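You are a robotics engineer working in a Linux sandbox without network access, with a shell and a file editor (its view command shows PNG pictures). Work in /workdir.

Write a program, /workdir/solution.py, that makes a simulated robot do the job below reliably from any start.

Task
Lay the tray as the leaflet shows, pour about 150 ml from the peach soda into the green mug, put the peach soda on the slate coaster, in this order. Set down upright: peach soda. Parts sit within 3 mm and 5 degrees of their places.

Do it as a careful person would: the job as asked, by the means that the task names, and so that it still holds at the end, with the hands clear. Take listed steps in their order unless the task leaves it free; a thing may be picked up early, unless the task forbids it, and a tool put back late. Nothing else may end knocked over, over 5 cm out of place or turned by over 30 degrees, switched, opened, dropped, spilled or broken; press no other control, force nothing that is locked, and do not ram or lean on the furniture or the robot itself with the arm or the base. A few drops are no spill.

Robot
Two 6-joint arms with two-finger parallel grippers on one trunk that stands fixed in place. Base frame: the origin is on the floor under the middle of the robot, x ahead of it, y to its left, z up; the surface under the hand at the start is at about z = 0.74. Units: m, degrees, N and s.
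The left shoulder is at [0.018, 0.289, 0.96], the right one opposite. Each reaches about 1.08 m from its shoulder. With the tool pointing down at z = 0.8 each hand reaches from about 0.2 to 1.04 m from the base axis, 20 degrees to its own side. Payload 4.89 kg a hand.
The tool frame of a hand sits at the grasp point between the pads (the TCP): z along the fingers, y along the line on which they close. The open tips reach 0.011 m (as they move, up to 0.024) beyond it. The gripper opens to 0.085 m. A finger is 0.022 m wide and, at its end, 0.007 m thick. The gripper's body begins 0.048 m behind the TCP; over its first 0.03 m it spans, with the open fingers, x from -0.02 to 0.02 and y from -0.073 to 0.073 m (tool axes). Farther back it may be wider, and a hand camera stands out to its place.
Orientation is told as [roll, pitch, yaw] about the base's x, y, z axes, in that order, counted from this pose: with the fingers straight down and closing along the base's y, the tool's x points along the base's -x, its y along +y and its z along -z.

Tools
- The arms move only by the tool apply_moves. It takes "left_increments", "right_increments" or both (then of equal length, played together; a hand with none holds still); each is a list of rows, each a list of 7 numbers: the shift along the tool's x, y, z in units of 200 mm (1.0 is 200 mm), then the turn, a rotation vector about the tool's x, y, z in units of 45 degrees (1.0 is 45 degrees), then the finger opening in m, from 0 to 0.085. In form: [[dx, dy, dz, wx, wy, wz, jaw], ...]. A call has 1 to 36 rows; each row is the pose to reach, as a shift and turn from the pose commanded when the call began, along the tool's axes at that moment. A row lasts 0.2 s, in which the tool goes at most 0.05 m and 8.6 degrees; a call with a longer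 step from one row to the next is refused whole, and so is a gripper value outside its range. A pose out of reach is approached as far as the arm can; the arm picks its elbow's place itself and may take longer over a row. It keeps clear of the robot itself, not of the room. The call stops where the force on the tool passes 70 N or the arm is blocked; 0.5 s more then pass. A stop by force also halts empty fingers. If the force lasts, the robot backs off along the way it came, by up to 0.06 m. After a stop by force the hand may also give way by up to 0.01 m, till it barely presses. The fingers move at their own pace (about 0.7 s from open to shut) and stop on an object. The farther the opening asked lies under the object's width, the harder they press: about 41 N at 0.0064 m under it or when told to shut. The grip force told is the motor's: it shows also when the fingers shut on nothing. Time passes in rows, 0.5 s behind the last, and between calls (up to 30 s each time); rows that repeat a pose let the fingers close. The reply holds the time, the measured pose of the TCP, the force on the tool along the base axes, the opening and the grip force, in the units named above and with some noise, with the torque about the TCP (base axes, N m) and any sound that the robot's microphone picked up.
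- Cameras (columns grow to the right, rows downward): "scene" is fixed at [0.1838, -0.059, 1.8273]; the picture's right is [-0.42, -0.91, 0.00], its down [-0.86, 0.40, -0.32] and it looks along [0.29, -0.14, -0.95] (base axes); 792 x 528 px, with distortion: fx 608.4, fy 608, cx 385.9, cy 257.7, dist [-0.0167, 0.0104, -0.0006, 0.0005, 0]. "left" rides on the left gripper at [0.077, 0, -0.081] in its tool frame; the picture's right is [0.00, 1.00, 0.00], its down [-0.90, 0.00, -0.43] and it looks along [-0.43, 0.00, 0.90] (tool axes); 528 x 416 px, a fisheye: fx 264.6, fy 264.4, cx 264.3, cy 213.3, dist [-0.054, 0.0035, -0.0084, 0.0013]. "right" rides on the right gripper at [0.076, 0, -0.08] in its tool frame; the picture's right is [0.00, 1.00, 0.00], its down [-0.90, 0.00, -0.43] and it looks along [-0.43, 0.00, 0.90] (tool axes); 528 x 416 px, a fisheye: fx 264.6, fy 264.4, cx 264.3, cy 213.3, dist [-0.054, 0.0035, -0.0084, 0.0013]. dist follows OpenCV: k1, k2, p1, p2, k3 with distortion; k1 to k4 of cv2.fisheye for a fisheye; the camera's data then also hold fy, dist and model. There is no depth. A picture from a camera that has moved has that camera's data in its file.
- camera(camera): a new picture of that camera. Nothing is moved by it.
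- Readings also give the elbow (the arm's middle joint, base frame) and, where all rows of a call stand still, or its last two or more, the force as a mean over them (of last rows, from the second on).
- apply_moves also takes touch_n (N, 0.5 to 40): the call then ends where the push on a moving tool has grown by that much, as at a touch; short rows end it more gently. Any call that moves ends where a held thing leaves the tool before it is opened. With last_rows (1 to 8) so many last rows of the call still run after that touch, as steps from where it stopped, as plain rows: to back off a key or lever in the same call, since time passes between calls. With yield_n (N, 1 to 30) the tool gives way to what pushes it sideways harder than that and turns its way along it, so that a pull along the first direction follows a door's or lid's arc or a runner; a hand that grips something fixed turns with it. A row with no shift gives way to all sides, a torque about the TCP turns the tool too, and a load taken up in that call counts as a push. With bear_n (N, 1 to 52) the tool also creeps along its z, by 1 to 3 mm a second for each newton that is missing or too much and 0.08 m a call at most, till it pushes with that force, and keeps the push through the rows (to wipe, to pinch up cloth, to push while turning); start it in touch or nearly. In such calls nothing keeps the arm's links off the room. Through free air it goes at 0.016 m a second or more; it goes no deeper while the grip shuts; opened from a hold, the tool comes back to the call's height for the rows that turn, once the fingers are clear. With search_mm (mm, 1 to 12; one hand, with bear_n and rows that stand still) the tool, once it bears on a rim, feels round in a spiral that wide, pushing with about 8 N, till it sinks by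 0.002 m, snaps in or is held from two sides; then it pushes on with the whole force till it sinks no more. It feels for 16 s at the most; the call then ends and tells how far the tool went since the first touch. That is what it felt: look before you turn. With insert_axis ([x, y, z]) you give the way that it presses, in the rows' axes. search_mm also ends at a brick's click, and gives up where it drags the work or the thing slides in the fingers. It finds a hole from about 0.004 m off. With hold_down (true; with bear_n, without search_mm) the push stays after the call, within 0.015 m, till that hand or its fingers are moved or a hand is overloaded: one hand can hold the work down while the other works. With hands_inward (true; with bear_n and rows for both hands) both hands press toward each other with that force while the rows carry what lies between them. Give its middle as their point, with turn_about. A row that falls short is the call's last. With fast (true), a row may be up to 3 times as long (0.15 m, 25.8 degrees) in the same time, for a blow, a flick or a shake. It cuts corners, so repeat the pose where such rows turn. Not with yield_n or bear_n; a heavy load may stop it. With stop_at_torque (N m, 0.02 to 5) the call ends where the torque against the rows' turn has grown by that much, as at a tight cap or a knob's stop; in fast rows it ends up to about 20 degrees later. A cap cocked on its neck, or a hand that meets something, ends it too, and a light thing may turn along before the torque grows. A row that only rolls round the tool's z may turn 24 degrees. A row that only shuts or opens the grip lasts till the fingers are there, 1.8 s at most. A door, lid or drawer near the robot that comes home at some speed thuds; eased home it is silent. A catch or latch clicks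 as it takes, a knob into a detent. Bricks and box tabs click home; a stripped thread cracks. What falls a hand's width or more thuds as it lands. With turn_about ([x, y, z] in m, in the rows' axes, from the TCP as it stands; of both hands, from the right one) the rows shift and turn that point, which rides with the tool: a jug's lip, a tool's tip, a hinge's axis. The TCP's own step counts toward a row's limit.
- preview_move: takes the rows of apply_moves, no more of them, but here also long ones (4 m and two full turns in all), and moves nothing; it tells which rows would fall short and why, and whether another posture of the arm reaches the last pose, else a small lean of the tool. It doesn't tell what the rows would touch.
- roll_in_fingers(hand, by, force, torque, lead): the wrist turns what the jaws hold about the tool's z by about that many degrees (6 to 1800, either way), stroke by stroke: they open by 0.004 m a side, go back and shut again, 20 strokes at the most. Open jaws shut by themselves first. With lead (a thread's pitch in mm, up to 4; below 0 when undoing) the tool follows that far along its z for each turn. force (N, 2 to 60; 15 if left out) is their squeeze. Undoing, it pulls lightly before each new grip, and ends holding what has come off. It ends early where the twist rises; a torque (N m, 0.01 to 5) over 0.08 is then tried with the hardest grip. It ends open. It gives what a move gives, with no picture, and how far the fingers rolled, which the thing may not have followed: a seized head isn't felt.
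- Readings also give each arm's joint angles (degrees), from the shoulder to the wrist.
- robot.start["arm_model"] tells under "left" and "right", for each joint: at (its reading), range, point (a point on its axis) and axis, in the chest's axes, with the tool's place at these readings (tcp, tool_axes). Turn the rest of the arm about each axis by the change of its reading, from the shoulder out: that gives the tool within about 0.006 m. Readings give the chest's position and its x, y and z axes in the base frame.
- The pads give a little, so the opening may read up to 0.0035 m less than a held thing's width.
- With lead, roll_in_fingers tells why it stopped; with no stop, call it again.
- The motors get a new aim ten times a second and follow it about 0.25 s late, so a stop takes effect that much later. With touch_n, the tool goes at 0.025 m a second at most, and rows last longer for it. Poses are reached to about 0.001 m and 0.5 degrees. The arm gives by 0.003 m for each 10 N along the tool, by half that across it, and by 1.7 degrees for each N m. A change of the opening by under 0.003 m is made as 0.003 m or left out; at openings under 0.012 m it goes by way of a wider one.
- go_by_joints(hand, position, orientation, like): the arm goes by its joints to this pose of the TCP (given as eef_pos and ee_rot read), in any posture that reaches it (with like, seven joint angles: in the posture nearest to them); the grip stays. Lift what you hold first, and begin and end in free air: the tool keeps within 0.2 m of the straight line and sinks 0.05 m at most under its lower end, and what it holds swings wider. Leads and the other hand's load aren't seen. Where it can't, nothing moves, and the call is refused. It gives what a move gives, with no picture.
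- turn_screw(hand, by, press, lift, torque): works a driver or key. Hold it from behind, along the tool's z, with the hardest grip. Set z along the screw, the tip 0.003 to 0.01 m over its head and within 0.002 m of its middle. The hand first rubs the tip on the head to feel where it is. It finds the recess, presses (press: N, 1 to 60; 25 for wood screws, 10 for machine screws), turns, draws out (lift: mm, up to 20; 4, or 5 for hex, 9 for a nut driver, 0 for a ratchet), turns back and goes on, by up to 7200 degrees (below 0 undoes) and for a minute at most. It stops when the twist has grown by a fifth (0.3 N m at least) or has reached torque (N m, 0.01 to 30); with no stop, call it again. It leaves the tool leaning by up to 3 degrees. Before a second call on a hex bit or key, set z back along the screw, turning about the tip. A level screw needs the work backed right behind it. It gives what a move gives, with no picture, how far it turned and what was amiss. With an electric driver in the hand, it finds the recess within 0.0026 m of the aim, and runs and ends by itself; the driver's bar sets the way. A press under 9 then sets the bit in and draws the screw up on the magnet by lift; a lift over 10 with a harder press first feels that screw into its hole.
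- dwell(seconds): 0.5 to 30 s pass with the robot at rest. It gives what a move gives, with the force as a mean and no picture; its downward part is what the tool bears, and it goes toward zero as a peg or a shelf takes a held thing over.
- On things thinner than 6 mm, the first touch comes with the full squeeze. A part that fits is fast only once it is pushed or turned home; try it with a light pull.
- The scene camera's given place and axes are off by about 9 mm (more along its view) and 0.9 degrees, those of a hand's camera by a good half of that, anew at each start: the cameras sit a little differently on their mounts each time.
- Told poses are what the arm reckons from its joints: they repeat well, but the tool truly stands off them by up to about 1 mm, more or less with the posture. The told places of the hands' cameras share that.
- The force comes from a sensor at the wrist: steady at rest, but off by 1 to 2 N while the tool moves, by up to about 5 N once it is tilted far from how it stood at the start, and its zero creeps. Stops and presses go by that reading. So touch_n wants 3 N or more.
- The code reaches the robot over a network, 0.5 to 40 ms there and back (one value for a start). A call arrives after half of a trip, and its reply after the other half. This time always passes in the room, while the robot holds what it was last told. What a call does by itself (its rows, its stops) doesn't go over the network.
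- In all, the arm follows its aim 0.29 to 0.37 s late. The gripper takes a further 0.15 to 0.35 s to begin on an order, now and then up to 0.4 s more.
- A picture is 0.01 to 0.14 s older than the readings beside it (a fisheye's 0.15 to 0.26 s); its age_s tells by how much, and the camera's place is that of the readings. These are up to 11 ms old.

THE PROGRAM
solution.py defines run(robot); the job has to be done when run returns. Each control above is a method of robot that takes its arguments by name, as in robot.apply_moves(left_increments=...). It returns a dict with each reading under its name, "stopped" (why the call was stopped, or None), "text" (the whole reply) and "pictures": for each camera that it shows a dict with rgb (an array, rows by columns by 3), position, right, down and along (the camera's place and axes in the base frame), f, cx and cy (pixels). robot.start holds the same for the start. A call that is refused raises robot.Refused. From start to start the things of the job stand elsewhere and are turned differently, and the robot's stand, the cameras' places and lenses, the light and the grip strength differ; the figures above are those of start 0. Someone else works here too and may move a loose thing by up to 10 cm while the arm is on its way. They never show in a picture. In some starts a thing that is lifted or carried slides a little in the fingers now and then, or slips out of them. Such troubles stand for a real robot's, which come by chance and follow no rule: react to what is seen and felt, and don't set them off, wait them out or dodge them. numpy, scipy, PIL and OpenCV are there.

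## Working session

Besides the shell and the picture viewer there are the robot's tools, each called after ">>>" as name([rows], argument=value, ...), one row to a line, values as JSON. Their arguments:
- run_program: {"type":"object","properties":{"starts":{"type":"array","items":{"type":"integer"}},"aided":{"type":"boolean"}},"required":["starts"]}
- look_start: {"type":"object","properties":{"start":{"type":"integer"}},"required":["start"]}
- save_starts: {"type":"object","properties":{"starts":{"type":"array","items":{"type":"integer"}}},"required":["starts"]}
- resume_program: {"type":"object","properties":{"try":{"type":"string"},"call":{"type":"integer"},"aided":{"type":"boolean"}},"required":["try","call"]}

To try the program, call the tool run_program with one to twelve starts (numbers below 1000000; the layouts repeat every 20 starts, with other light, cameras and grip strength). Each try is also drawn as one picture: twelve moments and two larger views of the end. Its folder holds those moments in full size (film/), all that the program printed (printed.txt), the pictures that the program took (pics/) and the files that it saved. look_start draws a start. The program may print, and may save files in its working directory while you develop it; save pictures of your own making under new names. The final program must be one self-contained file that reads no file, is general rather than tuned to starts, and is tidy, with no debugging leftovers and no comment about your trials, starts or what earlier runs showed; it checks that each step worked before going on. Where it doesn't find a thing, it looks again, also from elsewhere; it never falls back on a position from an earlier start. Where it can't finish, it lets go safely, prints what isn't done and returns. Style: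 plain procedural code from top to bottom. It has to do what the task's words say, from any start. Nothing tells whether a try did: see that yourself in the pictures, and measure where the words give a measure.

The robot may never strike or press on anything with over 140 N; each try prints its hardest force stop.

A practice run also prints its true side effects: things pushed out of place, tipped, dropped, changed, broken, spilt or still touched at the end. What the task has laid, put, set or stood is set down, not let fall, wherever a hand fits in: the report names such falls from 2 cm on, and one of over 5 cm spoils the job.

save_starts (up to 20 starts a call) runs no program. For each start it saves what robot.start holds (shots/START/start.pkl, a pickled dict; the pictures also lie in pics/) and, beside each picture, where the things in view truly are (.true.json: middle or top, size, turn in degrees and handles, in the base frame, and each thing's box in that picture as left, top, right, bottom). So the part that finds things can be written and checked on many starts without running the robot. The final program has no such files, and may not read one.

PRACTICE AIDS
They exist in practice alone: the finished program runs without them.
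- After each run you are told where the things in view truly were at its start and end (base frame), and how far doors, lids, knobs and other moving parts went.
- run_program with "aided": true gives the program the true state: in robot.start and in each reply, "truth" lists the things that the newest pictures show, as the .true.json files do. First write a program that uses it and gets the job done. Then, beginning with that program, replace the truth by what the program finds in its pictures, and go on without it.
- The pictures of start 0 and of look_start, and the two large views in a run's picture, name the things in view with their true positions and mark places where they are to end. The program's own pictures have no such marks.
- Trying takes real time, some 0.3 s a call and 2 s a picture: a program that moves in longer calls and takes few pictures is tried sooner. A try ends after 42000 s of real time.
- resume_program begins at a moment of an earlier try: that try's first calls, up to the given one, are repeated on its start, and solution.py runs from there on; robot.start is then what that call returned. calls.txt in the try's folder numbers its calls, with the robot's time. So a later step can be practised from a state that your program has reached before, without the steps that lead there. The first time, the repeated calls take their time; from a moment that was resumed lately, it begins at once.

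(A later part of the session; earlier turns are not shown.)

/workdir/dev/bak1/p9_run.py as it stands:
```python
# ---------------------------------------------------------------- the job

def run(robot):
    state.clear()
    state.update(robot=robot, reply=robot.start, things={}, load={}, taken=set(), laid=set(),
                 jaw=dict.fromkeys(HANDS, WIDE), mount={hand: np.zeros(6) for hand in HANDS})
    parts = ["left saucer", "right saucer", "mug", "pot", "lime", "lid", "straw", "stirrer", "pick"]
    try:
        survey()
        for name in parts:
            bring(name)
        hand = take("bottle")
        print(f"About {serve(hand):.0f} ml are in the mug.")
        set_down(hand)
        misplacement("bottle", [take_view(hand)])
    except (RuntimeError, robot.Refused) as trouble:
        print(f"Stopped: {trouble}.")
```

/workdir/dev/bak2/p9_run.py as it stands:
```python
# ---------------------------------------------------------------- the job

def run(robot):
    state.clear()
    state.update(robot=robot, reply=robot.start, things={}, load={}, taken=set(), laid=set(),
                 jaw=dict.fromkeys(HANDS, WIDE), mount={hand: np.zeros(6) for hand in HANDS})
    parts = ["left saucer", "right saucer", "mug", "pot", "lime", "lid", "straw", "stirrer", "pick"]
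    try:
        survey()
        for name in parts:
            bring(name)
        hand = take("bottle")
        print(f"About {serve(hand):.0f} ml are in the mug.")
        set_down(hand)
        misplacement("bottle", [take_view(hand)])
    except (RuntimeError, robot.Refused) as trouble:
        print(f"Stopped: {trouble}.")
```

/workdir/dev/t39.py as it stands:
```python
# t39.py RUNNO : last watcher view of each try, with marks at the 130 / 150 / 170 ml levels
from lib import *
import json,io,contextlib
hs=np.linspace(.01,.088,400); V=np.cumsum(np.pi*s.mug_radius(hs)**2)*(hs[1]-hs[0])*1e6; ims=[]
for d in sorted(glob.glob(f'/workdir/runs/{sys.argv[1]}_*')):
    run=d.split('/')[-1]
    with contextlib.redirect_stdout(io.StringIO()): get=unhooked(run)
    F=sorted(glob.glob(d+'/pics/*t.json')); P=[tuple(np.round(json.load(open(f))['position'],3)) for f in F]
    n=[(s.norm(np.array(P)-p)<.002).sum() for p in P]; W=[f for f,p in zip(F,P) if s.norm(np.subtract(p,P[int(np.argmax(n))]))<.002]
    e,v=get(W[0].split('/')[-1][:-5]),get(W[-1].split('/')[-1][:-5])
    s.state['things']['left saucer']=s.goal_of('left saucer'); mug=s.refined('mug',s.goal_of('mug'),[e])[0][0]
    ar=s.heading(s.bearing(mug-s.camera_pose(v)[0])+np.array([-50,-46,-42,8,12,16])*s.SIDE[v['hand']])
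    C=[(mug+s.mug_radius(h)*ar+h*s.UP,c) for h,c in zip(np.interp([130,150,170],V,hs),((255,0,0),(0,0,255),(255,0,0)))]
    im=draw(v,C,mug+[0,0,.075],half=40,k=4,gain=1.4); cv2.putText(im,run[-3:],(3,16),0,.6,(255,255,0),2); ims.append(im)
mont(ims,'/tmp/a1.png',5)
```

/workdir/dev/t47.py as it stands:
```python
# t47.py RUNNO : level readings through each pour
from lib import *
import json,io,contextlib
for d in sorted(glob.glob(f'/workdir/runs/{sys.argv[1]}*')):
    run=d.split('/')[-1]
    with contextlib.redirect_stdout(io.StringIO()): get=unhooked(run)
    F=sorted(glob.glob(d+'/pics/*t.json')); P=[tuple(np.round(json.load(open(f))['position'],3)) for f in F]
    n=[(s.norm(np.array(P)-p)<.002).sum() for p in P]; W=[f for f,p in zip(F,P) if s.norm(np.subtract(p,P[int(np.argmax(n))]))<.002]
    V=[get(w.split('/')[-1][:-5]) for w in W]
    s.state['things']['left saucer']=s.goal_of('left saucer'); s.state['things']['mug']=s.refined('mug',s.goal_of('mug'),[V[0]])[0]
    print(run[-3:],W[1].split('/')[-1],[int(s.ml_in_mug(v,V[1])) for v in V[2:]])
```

>>> run_program(starts=[250,251,252,253,254,255,256,257,258,259], aided=false)

```text
start 250: the program ran to its end; ended at 492 s after 290 calls; force stops 0; side effects: none; picture: runs/059_start250/film.png
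truly, at the start (base frame, m): cork saucer middle [0.369, 0.151, 0.748], turned 154.0 degrees; cork saucer middle [0.347, -0.059, 0.748], turned -174.0 degrees; green mug middle [0.387, 0.266, 0.784], turned -2.0 degrees; lime slice middle [0.374, 0.364, 0.78], turned 36.0 degrees; olive pot middle [0.476, -0.429, 0.765], turned 44.0 degrees; olive pot lid middle [0.579, -0.257, 0.756], turned 28.0 degrees; steel straw middle [0.671, 0.245, 0.826], turned -73.0 degrees; stirrer middle [0.643, 0.341, 0.816], turned -73.0 degrees; olive pick middle [0.657, 0.293, 0.792], turned -73.0 degrees; peach soda middle [0.477, -0.317, 0.847], turned -68.0 degrees; slate coaster top [0.619, -0.387, 0.748], turned -69.0 degrees; straw block middle [0.657, 0.293, 0.758], turned -73.0 degrees
truly, at the end (base frame, m): cork saucer middle [0.523, 0.072, 0.757], turned 124.0 degrees; cork saucer middle [0.522, -0.072, 0.757], turned -159.0 degrees; green mug middle [0.524, 0.089, 0.797], turned 90.0 degrees; lime slice middle [0.559, 0.071, 0.841], turned 0.0 degrees; olive pot middle [0.523, -0.072, 0.778], turned 14.0 degrees; olive pot lid middle [0.523, -0.073, 0.811], turned 92.0 degrees; steel straw middle [0.601, 0.13, 0.835], turned -90.0 degrees; stirrer middle [0.601, -0.001, 0.825], turned -45.0 degrees; olive pick middle [0.601, -0.13, 0.801], turned -105.0 degrees; peach soda middle [0.62, -0.386, 0.855], turned -156.0 degrees; slate coaster top [0.619, -0.387, 0.748], turned -69.0 degrees; bottle cap middle [0.363, -0.464, 0.748], turned 174.0 degrees
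About 151 ml are in the mug.
The tray is laid, the soda is poured and the bottle stands on the coaster.

start 251: the program ran to its end; ended at 528 s after 302 calls; force stops 0; side effects: none; picture: runs/059_start251/film.png
truly, at the start (base frame, m): cork saucer middle [0.562, 0.312, 0.748], turned 47.0 degrees; cork saucer middle [0.462, -0.203, 0.748], turned 170.0 degrees; green mug middle [0.867, 0.396, 0.784], turned 60.0 degrees; lime slice middle [0.475, 0.493, 0.78], turned -29.0 degrees; olive pot middle [0.654, -0.227, 0.765], turned -43.0 degrees; olive pot lid middle [0.511, -0.412, 0.756], turned -64.0 degrees; steel straw middle [0.661, 0.3, 0.826], turned -91.0 degrees; stirrer middle [0.662, 0.4, 0.816], turned -91.0 degrees; olive pick middle [0.661, 0.35, 0.792], turned -91.0 degrees; peach soda middle [0.467, 0.07, 0.847], turned -53.0 degrees; slate coaster top [0.69, -0.359, 0.748], turned 162.0 degrees
truly, at the end (base frame, m): cork saucer middle [0.623, 0.123, 0.757], turned 17.0 degrees; cork saucer middle [0.623, -0.022, 0.757], turned -175.0 degrees; green mug middle [0.622, 0.139, 0.797], turned 90.0 degrees; lime slice middle [0.657, 0.123, 0.841], turned 0.0 degrees; olive pot middle [0.623, -0.021, 0.778], turned -29.0 degrees; olive pot lid middle [0.623, -0.021, 0.811], turned -36.0 degrees; steel straw middle [0.701, 0.18, 0.835], turned -75.0 degrees; stirrer middle [0.701, 0.05, 0.825], turned 178.0 degrees; olive pick middle [0.701, -0.08, 0.801], turned -120.0 degrees; peach soda middle [0.692, -0.359, 0.855], turned -106.0 degrees; slate coaster top [0.69, -0.359, 0.748], turned 162.0 degrees; garnish dish middle [0.506, 0.476, 0.76], turned -119.0 degrees
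The mug slipped out of the fingers.
About 147 ml are in the mug.
The tray is laid, the soda is poured and the bottle stands on the coaster.

start 252: the program ran to its end; ended at 463 s after 275 calls; force stops 0; side effects: none; picture: runs/059_start252/film.png
truly, at the start (base frame, m): cork saucer middle [0.622, 0.633, 0.748], turned -175.0 degrees; cork saucer middle [0.508, 0.143, 0.748], turned -69.0 degrees; green mug middle [0.668, 0.407, 0.784], turned 138.0 degrees; lime slice middle [0.484, 0.477, 0.78], turned -24.0 degrees; olive pot middle [0.491, -0.096, 0.765], turned 96.0 degrees; olive pot lid middle [0.702, -0.066, 0.756], turned 101.0 degrees; steel straw middle [0.878, 0.391, 0.826], turned -94.0 degrees; stirrer middle [0.886, 0.49, 0.816], turned -94.0 degrees; olive pick middle [0.882, 0.441, 0.792], turned -94.0 degrees; peach soda middle [0.543, -0.282, 0.847], turned 59.0 degrees; slate coaster top [0.704, -0.237, 0.748], turned -56.0 degrees; garnish dish middle [0.517, 0.463, 0.76], turned -114.0 degrees
truly, at the end (base frame, m): cork saucer middle [0.673, 0.222, 0.757], turned -175.0 degrees; cork saucer middle [0.673, 0.078, 0.757], turned -83.0 degrees; green mug middle [0.673, 0.239, 0.797], turned 90.0 degrees; lime slice middle [0.708, 0.222, 0.841], turned 0.0 degrees; olive pot middle [0.673, 0.078, 0.778], turned 112.0 degrees; olive pot lid middle [0.672, 0.077, 0.811], turned 179.0 degrees; steel straw middle [0.751, 0.28, 0.835], turned -75.0 degrees; stirrer middle [0.751, 0.15, 0.825], turned 179.0 degrees; olive pick middle [0.751, 0.019, 0.801], turned -118.0 degrees; peach soda middle [0.705, -0.236, 0.855], turned 75.0 degrees; slate coaster top [0.704, -0.237, 0.748], turned -56.0 degrees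; short slat middle [0.495, -0.89, 0.765], turned -90.0 degrees; short slat middle [0.555, -0.89, 0.765], turned -90.0 degrees; garnish dish middle [0.517, 0.463, 0.76], turned -114.0 degrees
About 151 ml are in the mug.
The tray is laid, the soda is poured and the bottle stands on the coaster.

start 253: the program ran to its end; ended at 436 s after 269 calls; force stops 0; side effects: none; picture: runs/059_start253/film.png
truly, at the start (base frame, m): cork saucer middle [0.497, 0.312, 0.748], turned 175.0 degrees; cork saucer middle [0.455, -0.049, 0.748], turned -4.0 degrees; green mug middle [0.625, 0.389, 0.784], turned 76.0 degrees; lime slice middle [0.469, 0.423, 0.78], turned 21.0 degrees; olive pot middle [0.593, -0.193, 0.765], turned -171.0 degrees; olive pot lid middle [0.771, -0.246, 0.756], turned -90.0 degrees; steel straw middle [0.745, 0.293, 0.826], turned -87.0 degrees; stirrer middle [0.74, 0.393, 0.816], turned -87.0 degrees; olive pick middle [0.743, 0.343, 0.792], turned -87.0 degrees; peach soda middle [0.546, -0.37, 0.847], turned -175.0 degrees; slate coaster top [0.704, -0.364, 0.748], turned -96.0 degrees
truly, at the end (base frame, m): cork saucer middle [0.624, 0.123, 0.757], turned 114.0 degrees; cork saucer middle [0.623, -0.022, 0.757], turned -6.0 degrees; green mug middle [0.623, 0.14, 0.797], turned 90.0 degrees; lime slice middle [0.658, 0.122, 0.841], turned 0.0 degrees; olive pot middle [0.623, -0.023, 0.778], turned -141.0 degrees; olive pot lid middle [0.624, -0.023, 0.811], turned -93.0 degrees; steel straw middle [0.701, 0.179, 0.835], turned -105.0 degrees; stirrer middle [0.701, 0.05, 0.826], turned 179.0 degrees; olive pick middle [0.7, -0.081, 0.801], turned -120.0 degrees; peach soda middle [0.705, -0.362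, 0.855], turned -149.0 degrees; slate coaster top [0.704, -0.364, 0.748], turned -96.0 degrees
About 154 ml are in the mug.
The tray is laid, the soda is poured and the bottle stands on the coaster.

start 254: the program ran to its end; ended at 548 s after 317 calls; force stops 0; side effects: none; picture: runs/059_start254/film.png
truly, at the start (base frame, m): cork saucer middle [0.473, 0.14, 0.748], turned 52.0 degrees; cork saucer middle [0.477, -0.255, 0.748], turned 17.0 degrees; green mug middle [0.642, 0.314, 0.784], turned 107.0 degrees; lime slice middle [0.438, 0.402, 0.78], turned -1.0 degrees; olive pot middle [0.583, -0.251, 0.765], turned -121.0 degrees; olive pot lid middle [0.775, -0.222, 0.756], turned 139.0 degrees; steel straw middle [0.755, 0.25, 0.826], turned -117.0 degrees; stirrer middle [0.8, 0.339, 0.816], turned -117.0 degrees; olive pick middle [0.777, 0.295, 0.792], turned -117.0 degrees; peach soda middle [0.462, -0.409, 0.847], turned -12.0 degrees; slate coaster top [0.713, -0.381, 0.748], turned 101.0 degrees
truly, at the end (base frame, m): cork saucer middle [0.623, 0.072, 0.757], turned 37.0 degrees; cork saucer middle [0.624, -0.072, 0.757], turned 16.0 degrees; green mug middle [0.622, 0.089, 0.797], turned 90.0 degrees; lime slice middle [0.656, 0.072, 0.841], turned 0.0 degrees; olive pot middle [0.623, -0.072, 0.778], turned -102.0 degrees; olive pot lid middle [0.623, -0.073, 0.811], turned 149.0 degrees; steel straw middle [0.701, 0.13, 0.835], turned -135.0 degrees; stirrer middle [0.701, -0.001, 0.825], turned 180.0 degrees; olive pick middle [0.701, -0.13, 0.801], turned -150.0 degrees; peach soda middle [0.714, -0.382, 0.855], turned -74.0 degrees; slate coaster top [0.713, -0.381, 0.748], turned 101.0 degrees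; bottle cap middle [0.465, -0.494, 0.748], turned 163.0 degrees
About 153 ml are in the mug.
The tray is laid, the soda is poured and the bottle stands on the coaster.

start 255: the program ran to its end; ended at 511 s after 316 calls; force stops 0; side effects: none; picture: runs/059_start255/film.png
truly, at the start (base frame, m): cork saucer middle [0.561, 0.116, 0.748], turned 70.0 degrees; cork saucer middle [0.573, -0.213, 0.748], turned -1.0 degrees; green mug middle [0.693, 0.273, 0.784], turned 151.0 degrees; lime slice middle [0.52, 0.354, 0.78], turned -9.0 degrees; olive pot middle [0.546, -0.368, 0.765], turned 10.0 degrees; olive pot lid middle [0.839, -0.222, 0.756], turned -149.0 degrees; steel straw middle [0.857, 0.214, 0.826], turned -59.0 degrees; stirrer middle [0.805, 0.3, 0.816], turned -59.0 degrees; olive pick middle [0.831, 0.257, 0.792], turned -59.0 degrees; peach soda middle [0.775, -0.458, 0.847], turned -81.0 degrees; slate coaster top [0.688, -0.279, 0.748], turned -93.0 degrees; slate coaster middle [0.688, -0.279, 0.744], turned -93.0 degrees; garnish dish middle [0.555, 0.348, 0.76], turned -99.0 degrees; bottle cap middle [0.685, -0.459, 0.748], turned 169.0 degrees
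truly, at the end (base frame, m): cork saucer middle [0.723, 0.071, 0.757], turned 70.0 degrees; cork saucer middle [0.722, -0.074, 0.757], turned -2.0 degrees; green mug middle [0.722, 0.088, 0.797], turned 90.0 degrees; lime slice middle [0.757, 0.07, 0.841], turned 0.0 degrees; olive pot middle [0.723, -0.074, 0.778], turned 52.0 degrees; olive pot lid middle [0.722, -0.074, 0.811], turned -73.0 degrees; steel straw middle [0.8, 0.128, 0.835], turned -76.0 degrees; stirrer middle [0.8, -0.001, 0.825], turned -45.0 degrees; olive pick middle [0.8, -0.131, 0.801], turned -90.0 degrees; peach soda middle [0.689, -0.279, 0.855], turned -62.0 degrees; slate coaster top [0.688, -0.279, 0.748], turned -93.0 degrees
About 154 ml are in the mug.
The tray is laid, the soda is poured and the bottle stands on the coaster.

start 256: the program ran to its end; ended at 544 s after 321 calls; force stops 0; side effects: none; picture: runs/059_start256/film.png
truly, at the start (base frame, m): cork saucer middle [0.743, 0.361, 0.748], turned -4.0 degrees; cork saucer middle [0.509, 0.089, 0.748], turned -167.0 degrees; green mug middle [0.711, 0.545, 0.784], turned -135.0 degrees; lime slice middle [0.468, 0.454, 0.78], turned -10.0 degrees; olive pot middle [0.647, -0.188, 0.765], turned 144.0 degrees; olive pot lid middle [0.746, -0.166, 0.756], turned 71.0 degrees; steel straw middle [0.849, 0.364, 0.826], turned -105.0 degrees; stirrer middle [0.875, 0.461, 0.816], turned -105.0 degrees; olive pick middle [0.862, 0.413, 0.792], turned -105.0 degrees; peach soda middle [0.635, -0.333, 0.847], turned -170.0 degrees; slate coaster top [0.84, -0.301, 0.748], turned -87.0 degrees; garnish dish middle [0.503, 0.448, 0.76], turned -100.0 degrees
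truly, at the end (base frame, m): cork saucer middle [0.674, 0.173, 0.757], turned -34.0 degrees; cork saucer middle [0.672, 0.028, 0.757], turned 178.0 degrees; green mug middle [0.674, 0.189, 0.797], turned 91.0 degrees; lime slice middle [0.71, 0.172, 0.841], turned 0.0 degrees; olive pot middle [0.673, 0.028, 0.778], turned 144.0 degrees; olive pot lid middle [0.674, 0.028, 0.811], turned 77.0 degrees; steel straw middle [0.752, 0.23, 0.835], turned -75.0 degrees; stirrer middle [0.751, 0.1, 0.825], turned -180.0 degrees; olive pick middle [0.751, -0.03, 0.801], turned -135.0 degrees; peach soda middle [0.843, -0.301, 0.855], turned -165.0 degrees; slate coaster top [0.84, -0.301, 0.748], turned -87.0 degrees; short slat middle [0.495, -0.94, 0.765], turned -90.0 degrees
About 149 ml are in the mug.
The tray is laid, the soda is poured and the bottle stands on the coaster.

start 257: the program ran to its end; ended at 567 s after 328 calls; force stops 0; side effects: none; picture: runs/059_start257/film.png
truly, at the start (base frame, m): cork saucer middle [0.729, 0.447, 0.748], turned 86.0 degrees; cork saucer middle [0.518, -0.159, 0.748], turned 135.0 degrees; green mug middle [0.555, 0.332, 0.784], turned 98.0 degrees; lime slice middle [0.491, 0.473, 0.78], turned 15.0 degrees; olive pot middle [0.522, 0.011, 0.765], turned -83.0 degrees; olive pot lid middle [0.846, -0.24, 0.756], turned -6.0 degrees; steel straw middle [0.852, 0.284, 0.826], turned -78.0 degrees; stirrer middle [0.831, 0.381, 0.816], turned -78.0 degrees; olive pick middle [0.841, 0.332, 0.792], turned -78.0 degrees; peach soda middle [0.711, -0.184, 0.847], turned 114.0 degrees; slate coaster top [0.692, -0.333, 0.748], turned -86.0 degrees; garnish dish middle [0.525, 0.482, 0.76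], turned -75.0 degrees
truly, at the end (base frame, m): cork saucer middle [0.673, 0.172, 0.757], turned 41.0 degrees; cork saucer middle [0.672, 0.029, 0.757], turned 153.0 degrees; green mug middle [0.674, 0.19, 0.797], turned 90.0 degrees; lime slice middle [0.708, 0.172, 0.841], turned 0.0 degrees; olive pot middle [0.674, 0.027, 0.778], turned -89.0 degrees; olive pot lid middle [0.673, 0.027, 0.811], turned 17.0 degrees; steel straw middle [0.751, 0.23, 0.835], turned -75.0 degrees; stirrer middle [0.752, 0.1, 0.825], turned -30.0 degrees; olive pick middle [0.751, -0.031, 0.801], turned -90.0 degrees; peach soda middle [0.695, -0.333, 0.855], turned 105.0 degrees; slate coaster top [0.692, -0.333, 0.748], turned -86.0 degrees; short slat middle [0.495, -0.94, 0.765], turned -90.0 degrees; garnish dish middle [0.525, 0.482, 0.76], turned -75.0 degrees
About 148 ml are in the mug.
The tray is laid, the soda is poured and the bottle stands on the coaster.

start 258: the program ran to its end; ended at 461 s after 279 calls; force stops 0; side effects: none; picture: runs/059_start258/film.png
truly, at the start (base frame, m): cork saucer middle [0.47, 0.184, 0.748], turned -139.0 degrees; cork saucer middle [0.468, -0.099, 0.748], turned -115.0 degrees; green mug middle [0.651, 0.237, 0.784], turned 100.0 degrees; lime slice middle [0.44, 0.38, 0.78], turned -10.0 degrees; olive pot middle [0.52, -0.261, 0.765], turned 139.0 degrees; olive pot lid middle [0.752, -0.289, 0.756], turned -133.0 degrees; steel straw middle [0.844, 0.238, 0.826], turned -79.0 degrees; stirrer middle [0.826, 0.336, 0.816], turned -79.0 degrees; olive pick middle [0.835, 0.287, 0.792], turned -79.0 degrees; peach soda middle [0.547, -0.392, 0.847], turned 88.0 degrees; slate coaster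 top [0.679, -0.414, 0.748], turned -100.0 degrees; straw block middle [0.835, 0.287, 0.758], turned -79.0 degrees; garnish dish middle [0.475, 0.374, 0.76], turned -100.0 degrees; drinks tray middle [0.64, 0.0, 0.76], turned -90.0 degrees
truly, at the end (base frame, m): cork saucer middle [0.623, 0.072, 0.757], turned -154.0 degrees; cork saucer middle [0.623, -0.071, 0.757], turned -114.0 degrees; green mug middle [0.623, 0.089, 0.797], turned 90.0 degrees; lime slice middle [0.658, 0.072, 0.841], turned 0.0 degrees; olive pot middle [0.624, -0.071, 0.778], turned 144.0 degrees; olive pot lid middle [0.624, -0.071, 0.811], turned -115.0 degrees; steel straw middle [0.701, 0.13, 0.835], turned -90.0 degrees; stirrer middle [0.701, 0.0, 0.825], turned -45.0 degrees; olive pick middle [0.701, -0.13, 0.801], turned -105.0 degrees; peach soda middle [0.677, -0.414, 0.855], turned 116.0 degrees; slate coaster top [0.679, -0.414, 0.748], turned -100.0 degrees; bottle cap middle [0.443, -0.483, 0.748], turned 180.0 degrees
About 151 ml are in the mug.
The tray is laid, the soda is poured and the bottle stands on the coaster.

start 259: the program ran to its end; ended at 498 s after 281 calls; force stops 0; side effects: none; picture: runs/059_start259/film.png
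truly, at the start (base frame, m): cork saucer middle [0.533, 0.249, 0.748], turned -64.0 degrees; cork saucer middle [0.625, -0.181, 0.748], turned -91.0 degrees; green mug middle [0.67, 0.345, 0.784], turned -3.0 degrees; lime slice middle [0.509, 0.447, 0.78], turned 4.0 degrees; olive pot middle [0.483, -0.068, 0.765], turned -74.0 degrees; olive pot lid middle [0.753, -0.123, 0.756], turned -112.0 degrees; steel straw middle [0.838, 0.379, 0.826], turned -88.0 degrees; stirrer middle [0.834, 0.479, 0.816], turned -88.0 degrees; olive pick middle [0.836, 0.429, 0.792], turned -88.0 degrees; peach soda middle [0.477, -0.263, 0.847], turned -98.0 degrees; slate coaster top [0.818, -0.287, 0.748], turned -148.0 degrees; bottle cap middle [0.497, -0.352, 0.748], turned 178.0 degrees; slate coaster middle [0.818, -0.287, 0.744], turned -148.0 degrees
truly, at the end (base frame, m): cork saucer middle [0.673, 0.172, 0.757], turned -95.0 degrees; cork saucer middle [0.673, 0.028, 0.757], turned -76.0 degrees; green mug middle [0.673, 0.19, 0.797], turned 90.0 degrees; lime slice middle [0.708, 0.172, 0.841], turned 0.0 degrees; olive pot middle [0.673, 0.028, 0.778], turned -74.0 degrees; olive pot lid middle [0.672, 0.028, 0.811], turned -19.0 degrees; steel straw middle [0.751, 0.23, 0.835], turned -90.0 degrees; stirrer middle [0.751, 0.1, 0.825], turned -180.0 degrees; olive pick middle [0.751, -0.03, 0.801], turned -120.0 degrees; peach soda middle [0.819, -0.287, 0.855], turned -170.0 degrees; slate coaster top [0.818, -0.287, 0.748], turned -148.0 degrees; short slat middle [0.495, -0.94, 0.765], turned -90.0 degrees
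About 151 ml are in the mug.
The tray is laid, the soda is poured and the bottle stands on the coaster.
```

>>> save_starts(starts=[250,251,252,253,254,255,256,257,258,259])

```text
shots/250: start.pkl, pics/000_scene.true.json, pics/000_right.true.json, pics/000_left.true.json
shots/251: start.pkl, pics/000_scene.true.json, pics/000_right.true.json, pics/000_left.true.json
shots/252: start.pkl, pics/000_scene.true.json, pics/000_right.true.json, pics/000_left.true.json
shots/253: start.pkl, pics/000_scene.true.json, pics/000_right.true.json, pics/000_left.true.json
shots/254: start.pkl, pics/000_scene.true.json, pics/000_right.true.json, pics/000_left.true.json
shots/255: start.pkl, pics/000_scene.true.json, pics/000_right.true.json, pics/000_left.true.json
shots/256: start.pkl, pics/000_scene.true.json, pics/000_right.true.json, pics/000_left.true.json
shots/257: start.pkl, pics/000_scene.true.json, pics/000_right.true.json, pics/000_left.true.json
shots/258: start.pkl, pics/000_scene.true.json, pics/000_right.true.json, pics/000_left.true.json
shots/259: start.pkl, pics/000_scene.true.json, pics/000_right.true.json, pics/000_left.true.json
```

```bash
cd /workdir/dev; mkdir -p bak13; cp p[0-9]_*.py ../solution.py bak13/; cat t40.py; ls ../runs/059_start250; OMP_NUM_THREADS=1 python3 t39.py 059; OMP_NUM_THREADS=1 python3 t47.py 059
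```

```text
import glob,re,sys,numpy as np
np.set_printoptions(precision=1,suppress=True,linewidth=200)
vec=lambda t:np.array([float(x) for x in t.split()])
EXP={'mug':(-17,89.5),'pot':(-17,-72),'lid':(-17,-72),'lime':(18,72),'left saucer':(-17,72),'right saucer':(-17,-72)}
R={k:[] for k in EXP}
for d in sorted(glob.glob('/workdir/runs/*/log.txt')):
    run=d.split('/')[-2]
    if not sys.argv[1]<=run[:3]<=sys.argv[2]: continue
    last={};seen=set()
    for l in open(d):
        m=re.search(r'(there|load) (\w+ saucer|\w+) q \S+ (?:d \[.*?\] )?\[(.*?)\] tilt \S+ yaw \S+(?: \| err \[(.*?)\])?',l)
        if m: last[m.group(1),m.group(2)]=(vec(m.group(3))[:2],vec(m.group(4))[:2] if m.group(4) else None)
        m=re.search(r'lower \[(.*?)\]',l)
        if m: low=vec(m.group(1))[:2]
        m=re.search(r'SITS (?:NOT )?(\w+ saucer|\w+) (\S+) \[(.*?)\]',l)
        if m and m.group(1) in EXP and m.group(1) not in seen and ('load',m.group(1)) in last:
            n=m.group(1); seen.add(n); est,err=last['there',n]; tr=last['there','tray'][0]; T=np.round((tr-[40,0])/50)*50+[40,0]
            if err is None or last['load',n][1] is None: continue
            R[n].append((run,est-err-T-EXP[n],est-tr-EXP[n],vec(m.group(3))[:2],tr-T,last['load',n][1],low))
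for n,L in R.items():
    A=np.array([r[1:] for r in L]); A=A[np.abs(A[:,0]).max(1)<5]; rms=lambda a:np.sqrt((a**2).mean(0)).round(2).tolist()
    print(n,len(A),'true',rms(A[:,0]),'max',np.linalg.norm(A[:,0],axis=1).max().round(1),'| seen-true',rms(A[:,1]-A[:,0]),'mean',(A[:,1]-A[:,0]).mean(0),'| sits-true',rms(A[:,2]-A[:,0]),'| tray',rms(A[:,3]),'load',rms(A[:,4]),'lower',rms(A[:,5]))
print('run true seen sits trayerr loaderr lower')
for n in sys.argv[3:]:
    for r in sorted(R[n],key=lambda r:-np.linalg.norm(r[1]))[:12]: print(n,*r)
calls.txt
film
film.png
pics
printed.txt
solution.py
250 251_left.json [0, 0, 0, 0, 0, 0, 0, 0, 27, 43, 59, 79, 92, 112, 130, 142, 150, 150]
251 258_left.json [0, 0, 0, 0, 0, 0, 0, 0, 0, 16, 22, 40, 65, 81, 96, 113, 128, 140, 149, 146]
252 235_left.json [0, 0, 0, 0, 0, 0, 0, 0, 20, 44, 64, 81, 96, 111, 132, 145, 152, 151]
253 225_left.json [0, 0, 0, 0, 0, 0, 0, 0, 17, 31, 48, 71, 86, 103, 120, 135, 145, 150, 155]
254 274_left.json [0, 0, 0, 0, 0, 0, 0, 0, 14, 23, 39, 57, 78, 93, 110, 127, 138, 145, 154, 152]
255 248_left.json [0, 0, 0, 0, 0, 0, 0, 0, 0, 0, 16, 24, 39, 64, 81, 99, 112, 125, 139, 145, 153, 154]
256 281_left.json [0, 0, 0, 0, 0, 0, 0, 14, 20, 32, 53, 72, 90, 108, 122, 134, 144, 150, 149]
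257 285_left.json [0, 0, 0, 0, 0, 0, 0, 0, 17, 15, 28, 54, 74, 89, 111, 119, 133, 144, 149, 147]
258 243_left.json [0, 0, 0, 0, 0, 0, 16, 23, 44, 66, 84, 102, 116, 129, 141, 152, 150]
259 241_left.json [0, 0, 0, 0, 0, 0, 0, 15, 22, 46, 67, 81, 99, 117, 132, 141, 149, 150]
```

View /tmp/a1.png

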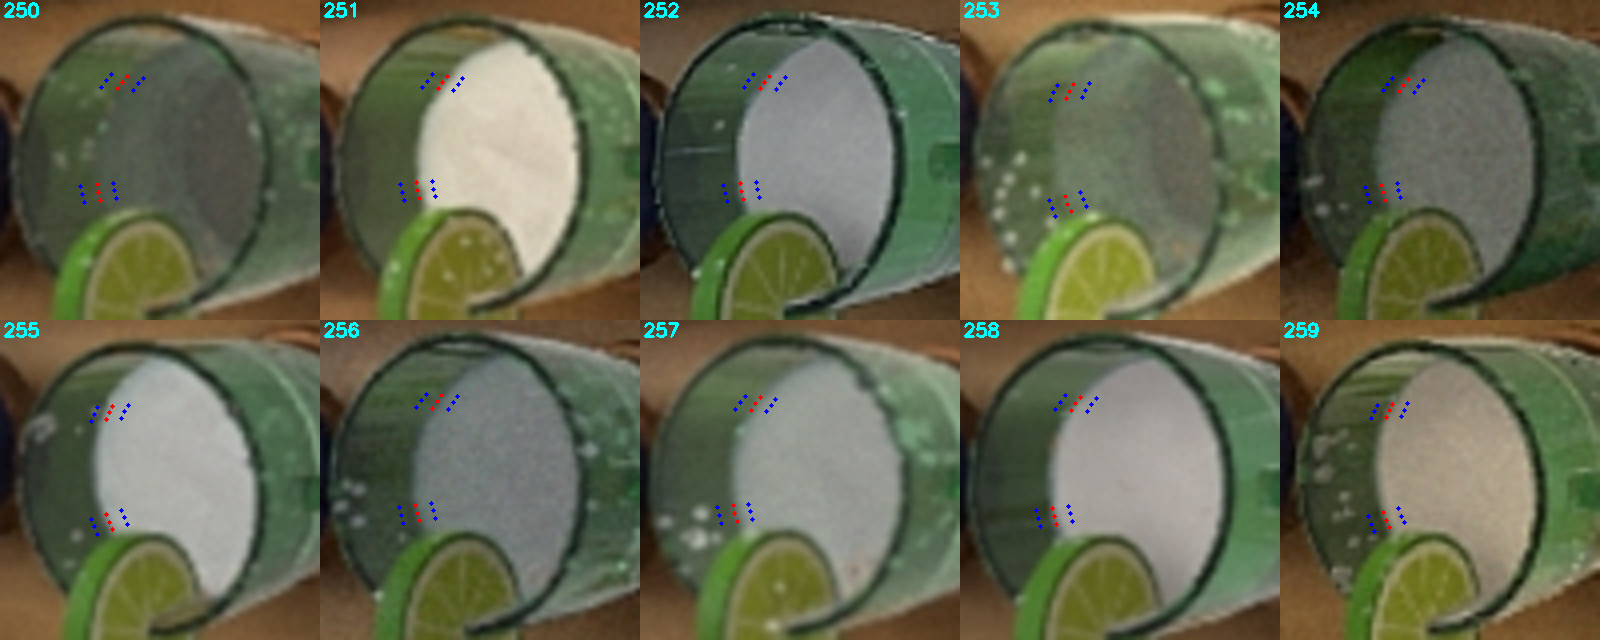

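View /workdir/runs/059_start251/film.png

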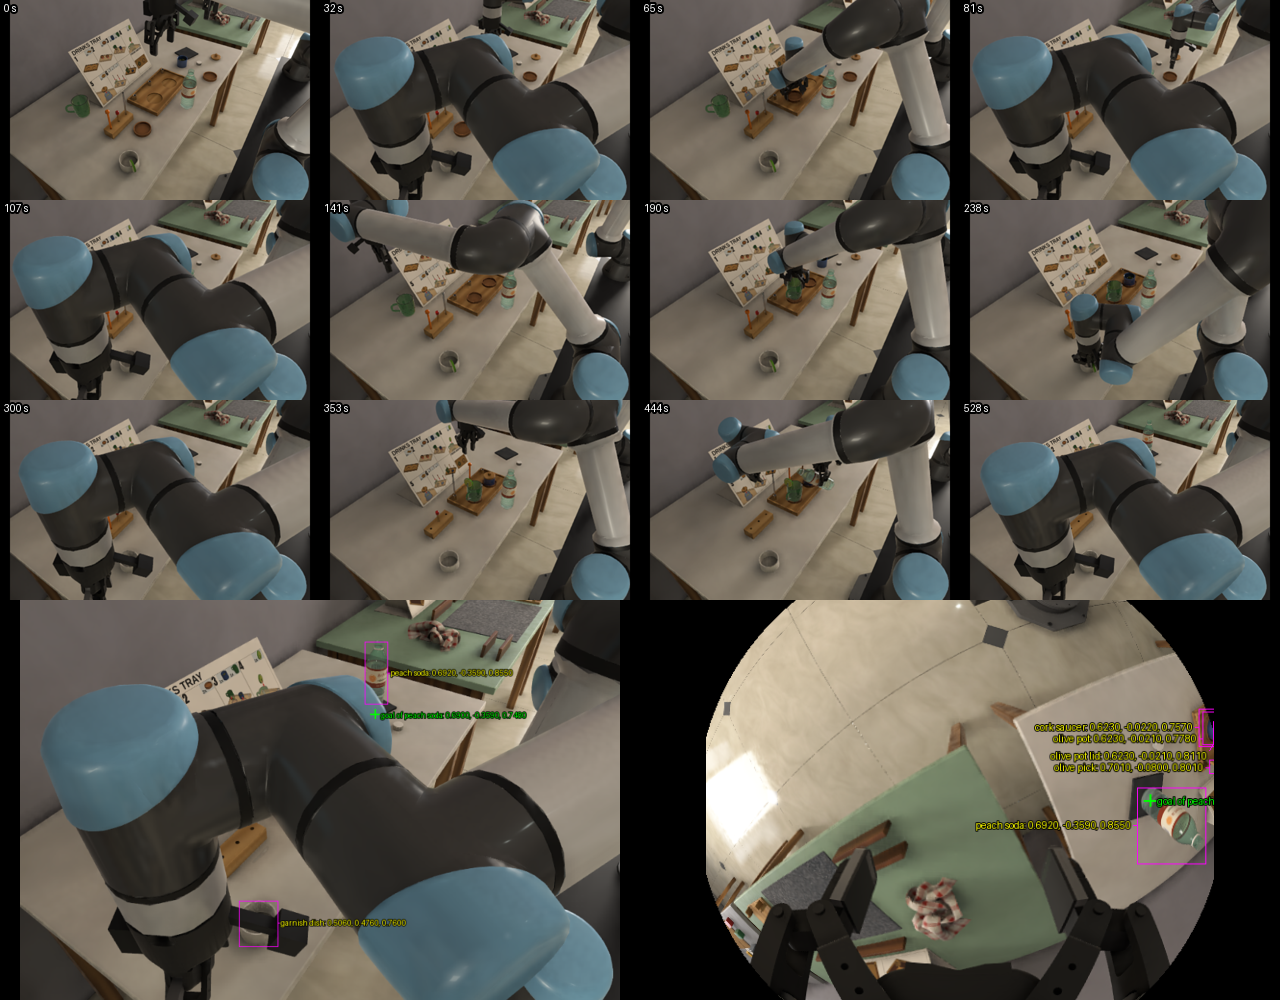

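```bash
cd /workdir; ls runs/059_start251/film; cat runs/059_start251/printed.txt; cat dev/p9_run.py
```

```text
00_0s.png
01_32s.png
02_65s.png
03_81s.png
04_107s.png
05_141s.png
06_190s.png
07_238s.png
08_300s.png
09_353s.png
10_444s.png
11_528s.png
The mug slipped out of the fingers.
About 147 ml are in the mug.
The tray is laid, the soda is poured and the bottle stands on the coaster.
# ---------------------------------------------------------------- the job

def despite_slips(work, name):
    """Do some work with a thing. Where that slips out of the fingers, find it and begin again."""
    for _ in range(4):
        try:
            return work(name)
        except RuntimeError:
            emptied = [hand for hand in state["load"] if not is_holding(hand)]
            if not emptied:
                raise
        print(f"The {name} slipped out of the fingers.")
        state["load"].clear()
        find_fallen(emptied[0], name, measured(emptied[0])[0])
    raise RuntimeError(f"the {name} keeps slipping out of the fingers")


def run(robot):
    state.clear()
    state.update(robot=robot, reply=robot.start, things={}, load={}, width={}, taken={}, vacated=[], laid=set(),
                 jaw=dict.fromkeys(HANDS, WIDE), mount={hand: np.zeros(6) for hand in HANDS})
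    parts = "left saucer", "right saucer", "mug", "pot", "lime", "lid", "straw", "stirrer", "pick"
    steps = [(f"lay the {name}", despite_slips, bring, name) for name in parts]
    steps += [("check the tray", review, 0.68), ("look at the coaster", look_closely, "coaster"),
              ("pour the soda", despite_slips, serve, "bottle"),
              ("put the bottle on the coaster", despite_slips, bring, "bottle"), ("the last check", review, 0.8)]
    try:
        survey()
        while steps:
            _, work, *arguments = steps[0]
            work(*arguments)
            steps.pop(0)
        print("The tray is laid, the soda is poured and the bottle stands on the coaster.")
    except (RuntimeError, robot.Refused) as trouble:
        print(f"Stopped, as {trouble}. Not done: {', '.join(step[0] for step in steps)}.")
    try:
        for hand in list(state["load"]):
            put_back(hand)
        for hand in HANDS:
            park(hand)
    except (RuntimeError, robot.Refused) as trouble:
        print(f"The hands stay where they are, as {trouble}.")
```

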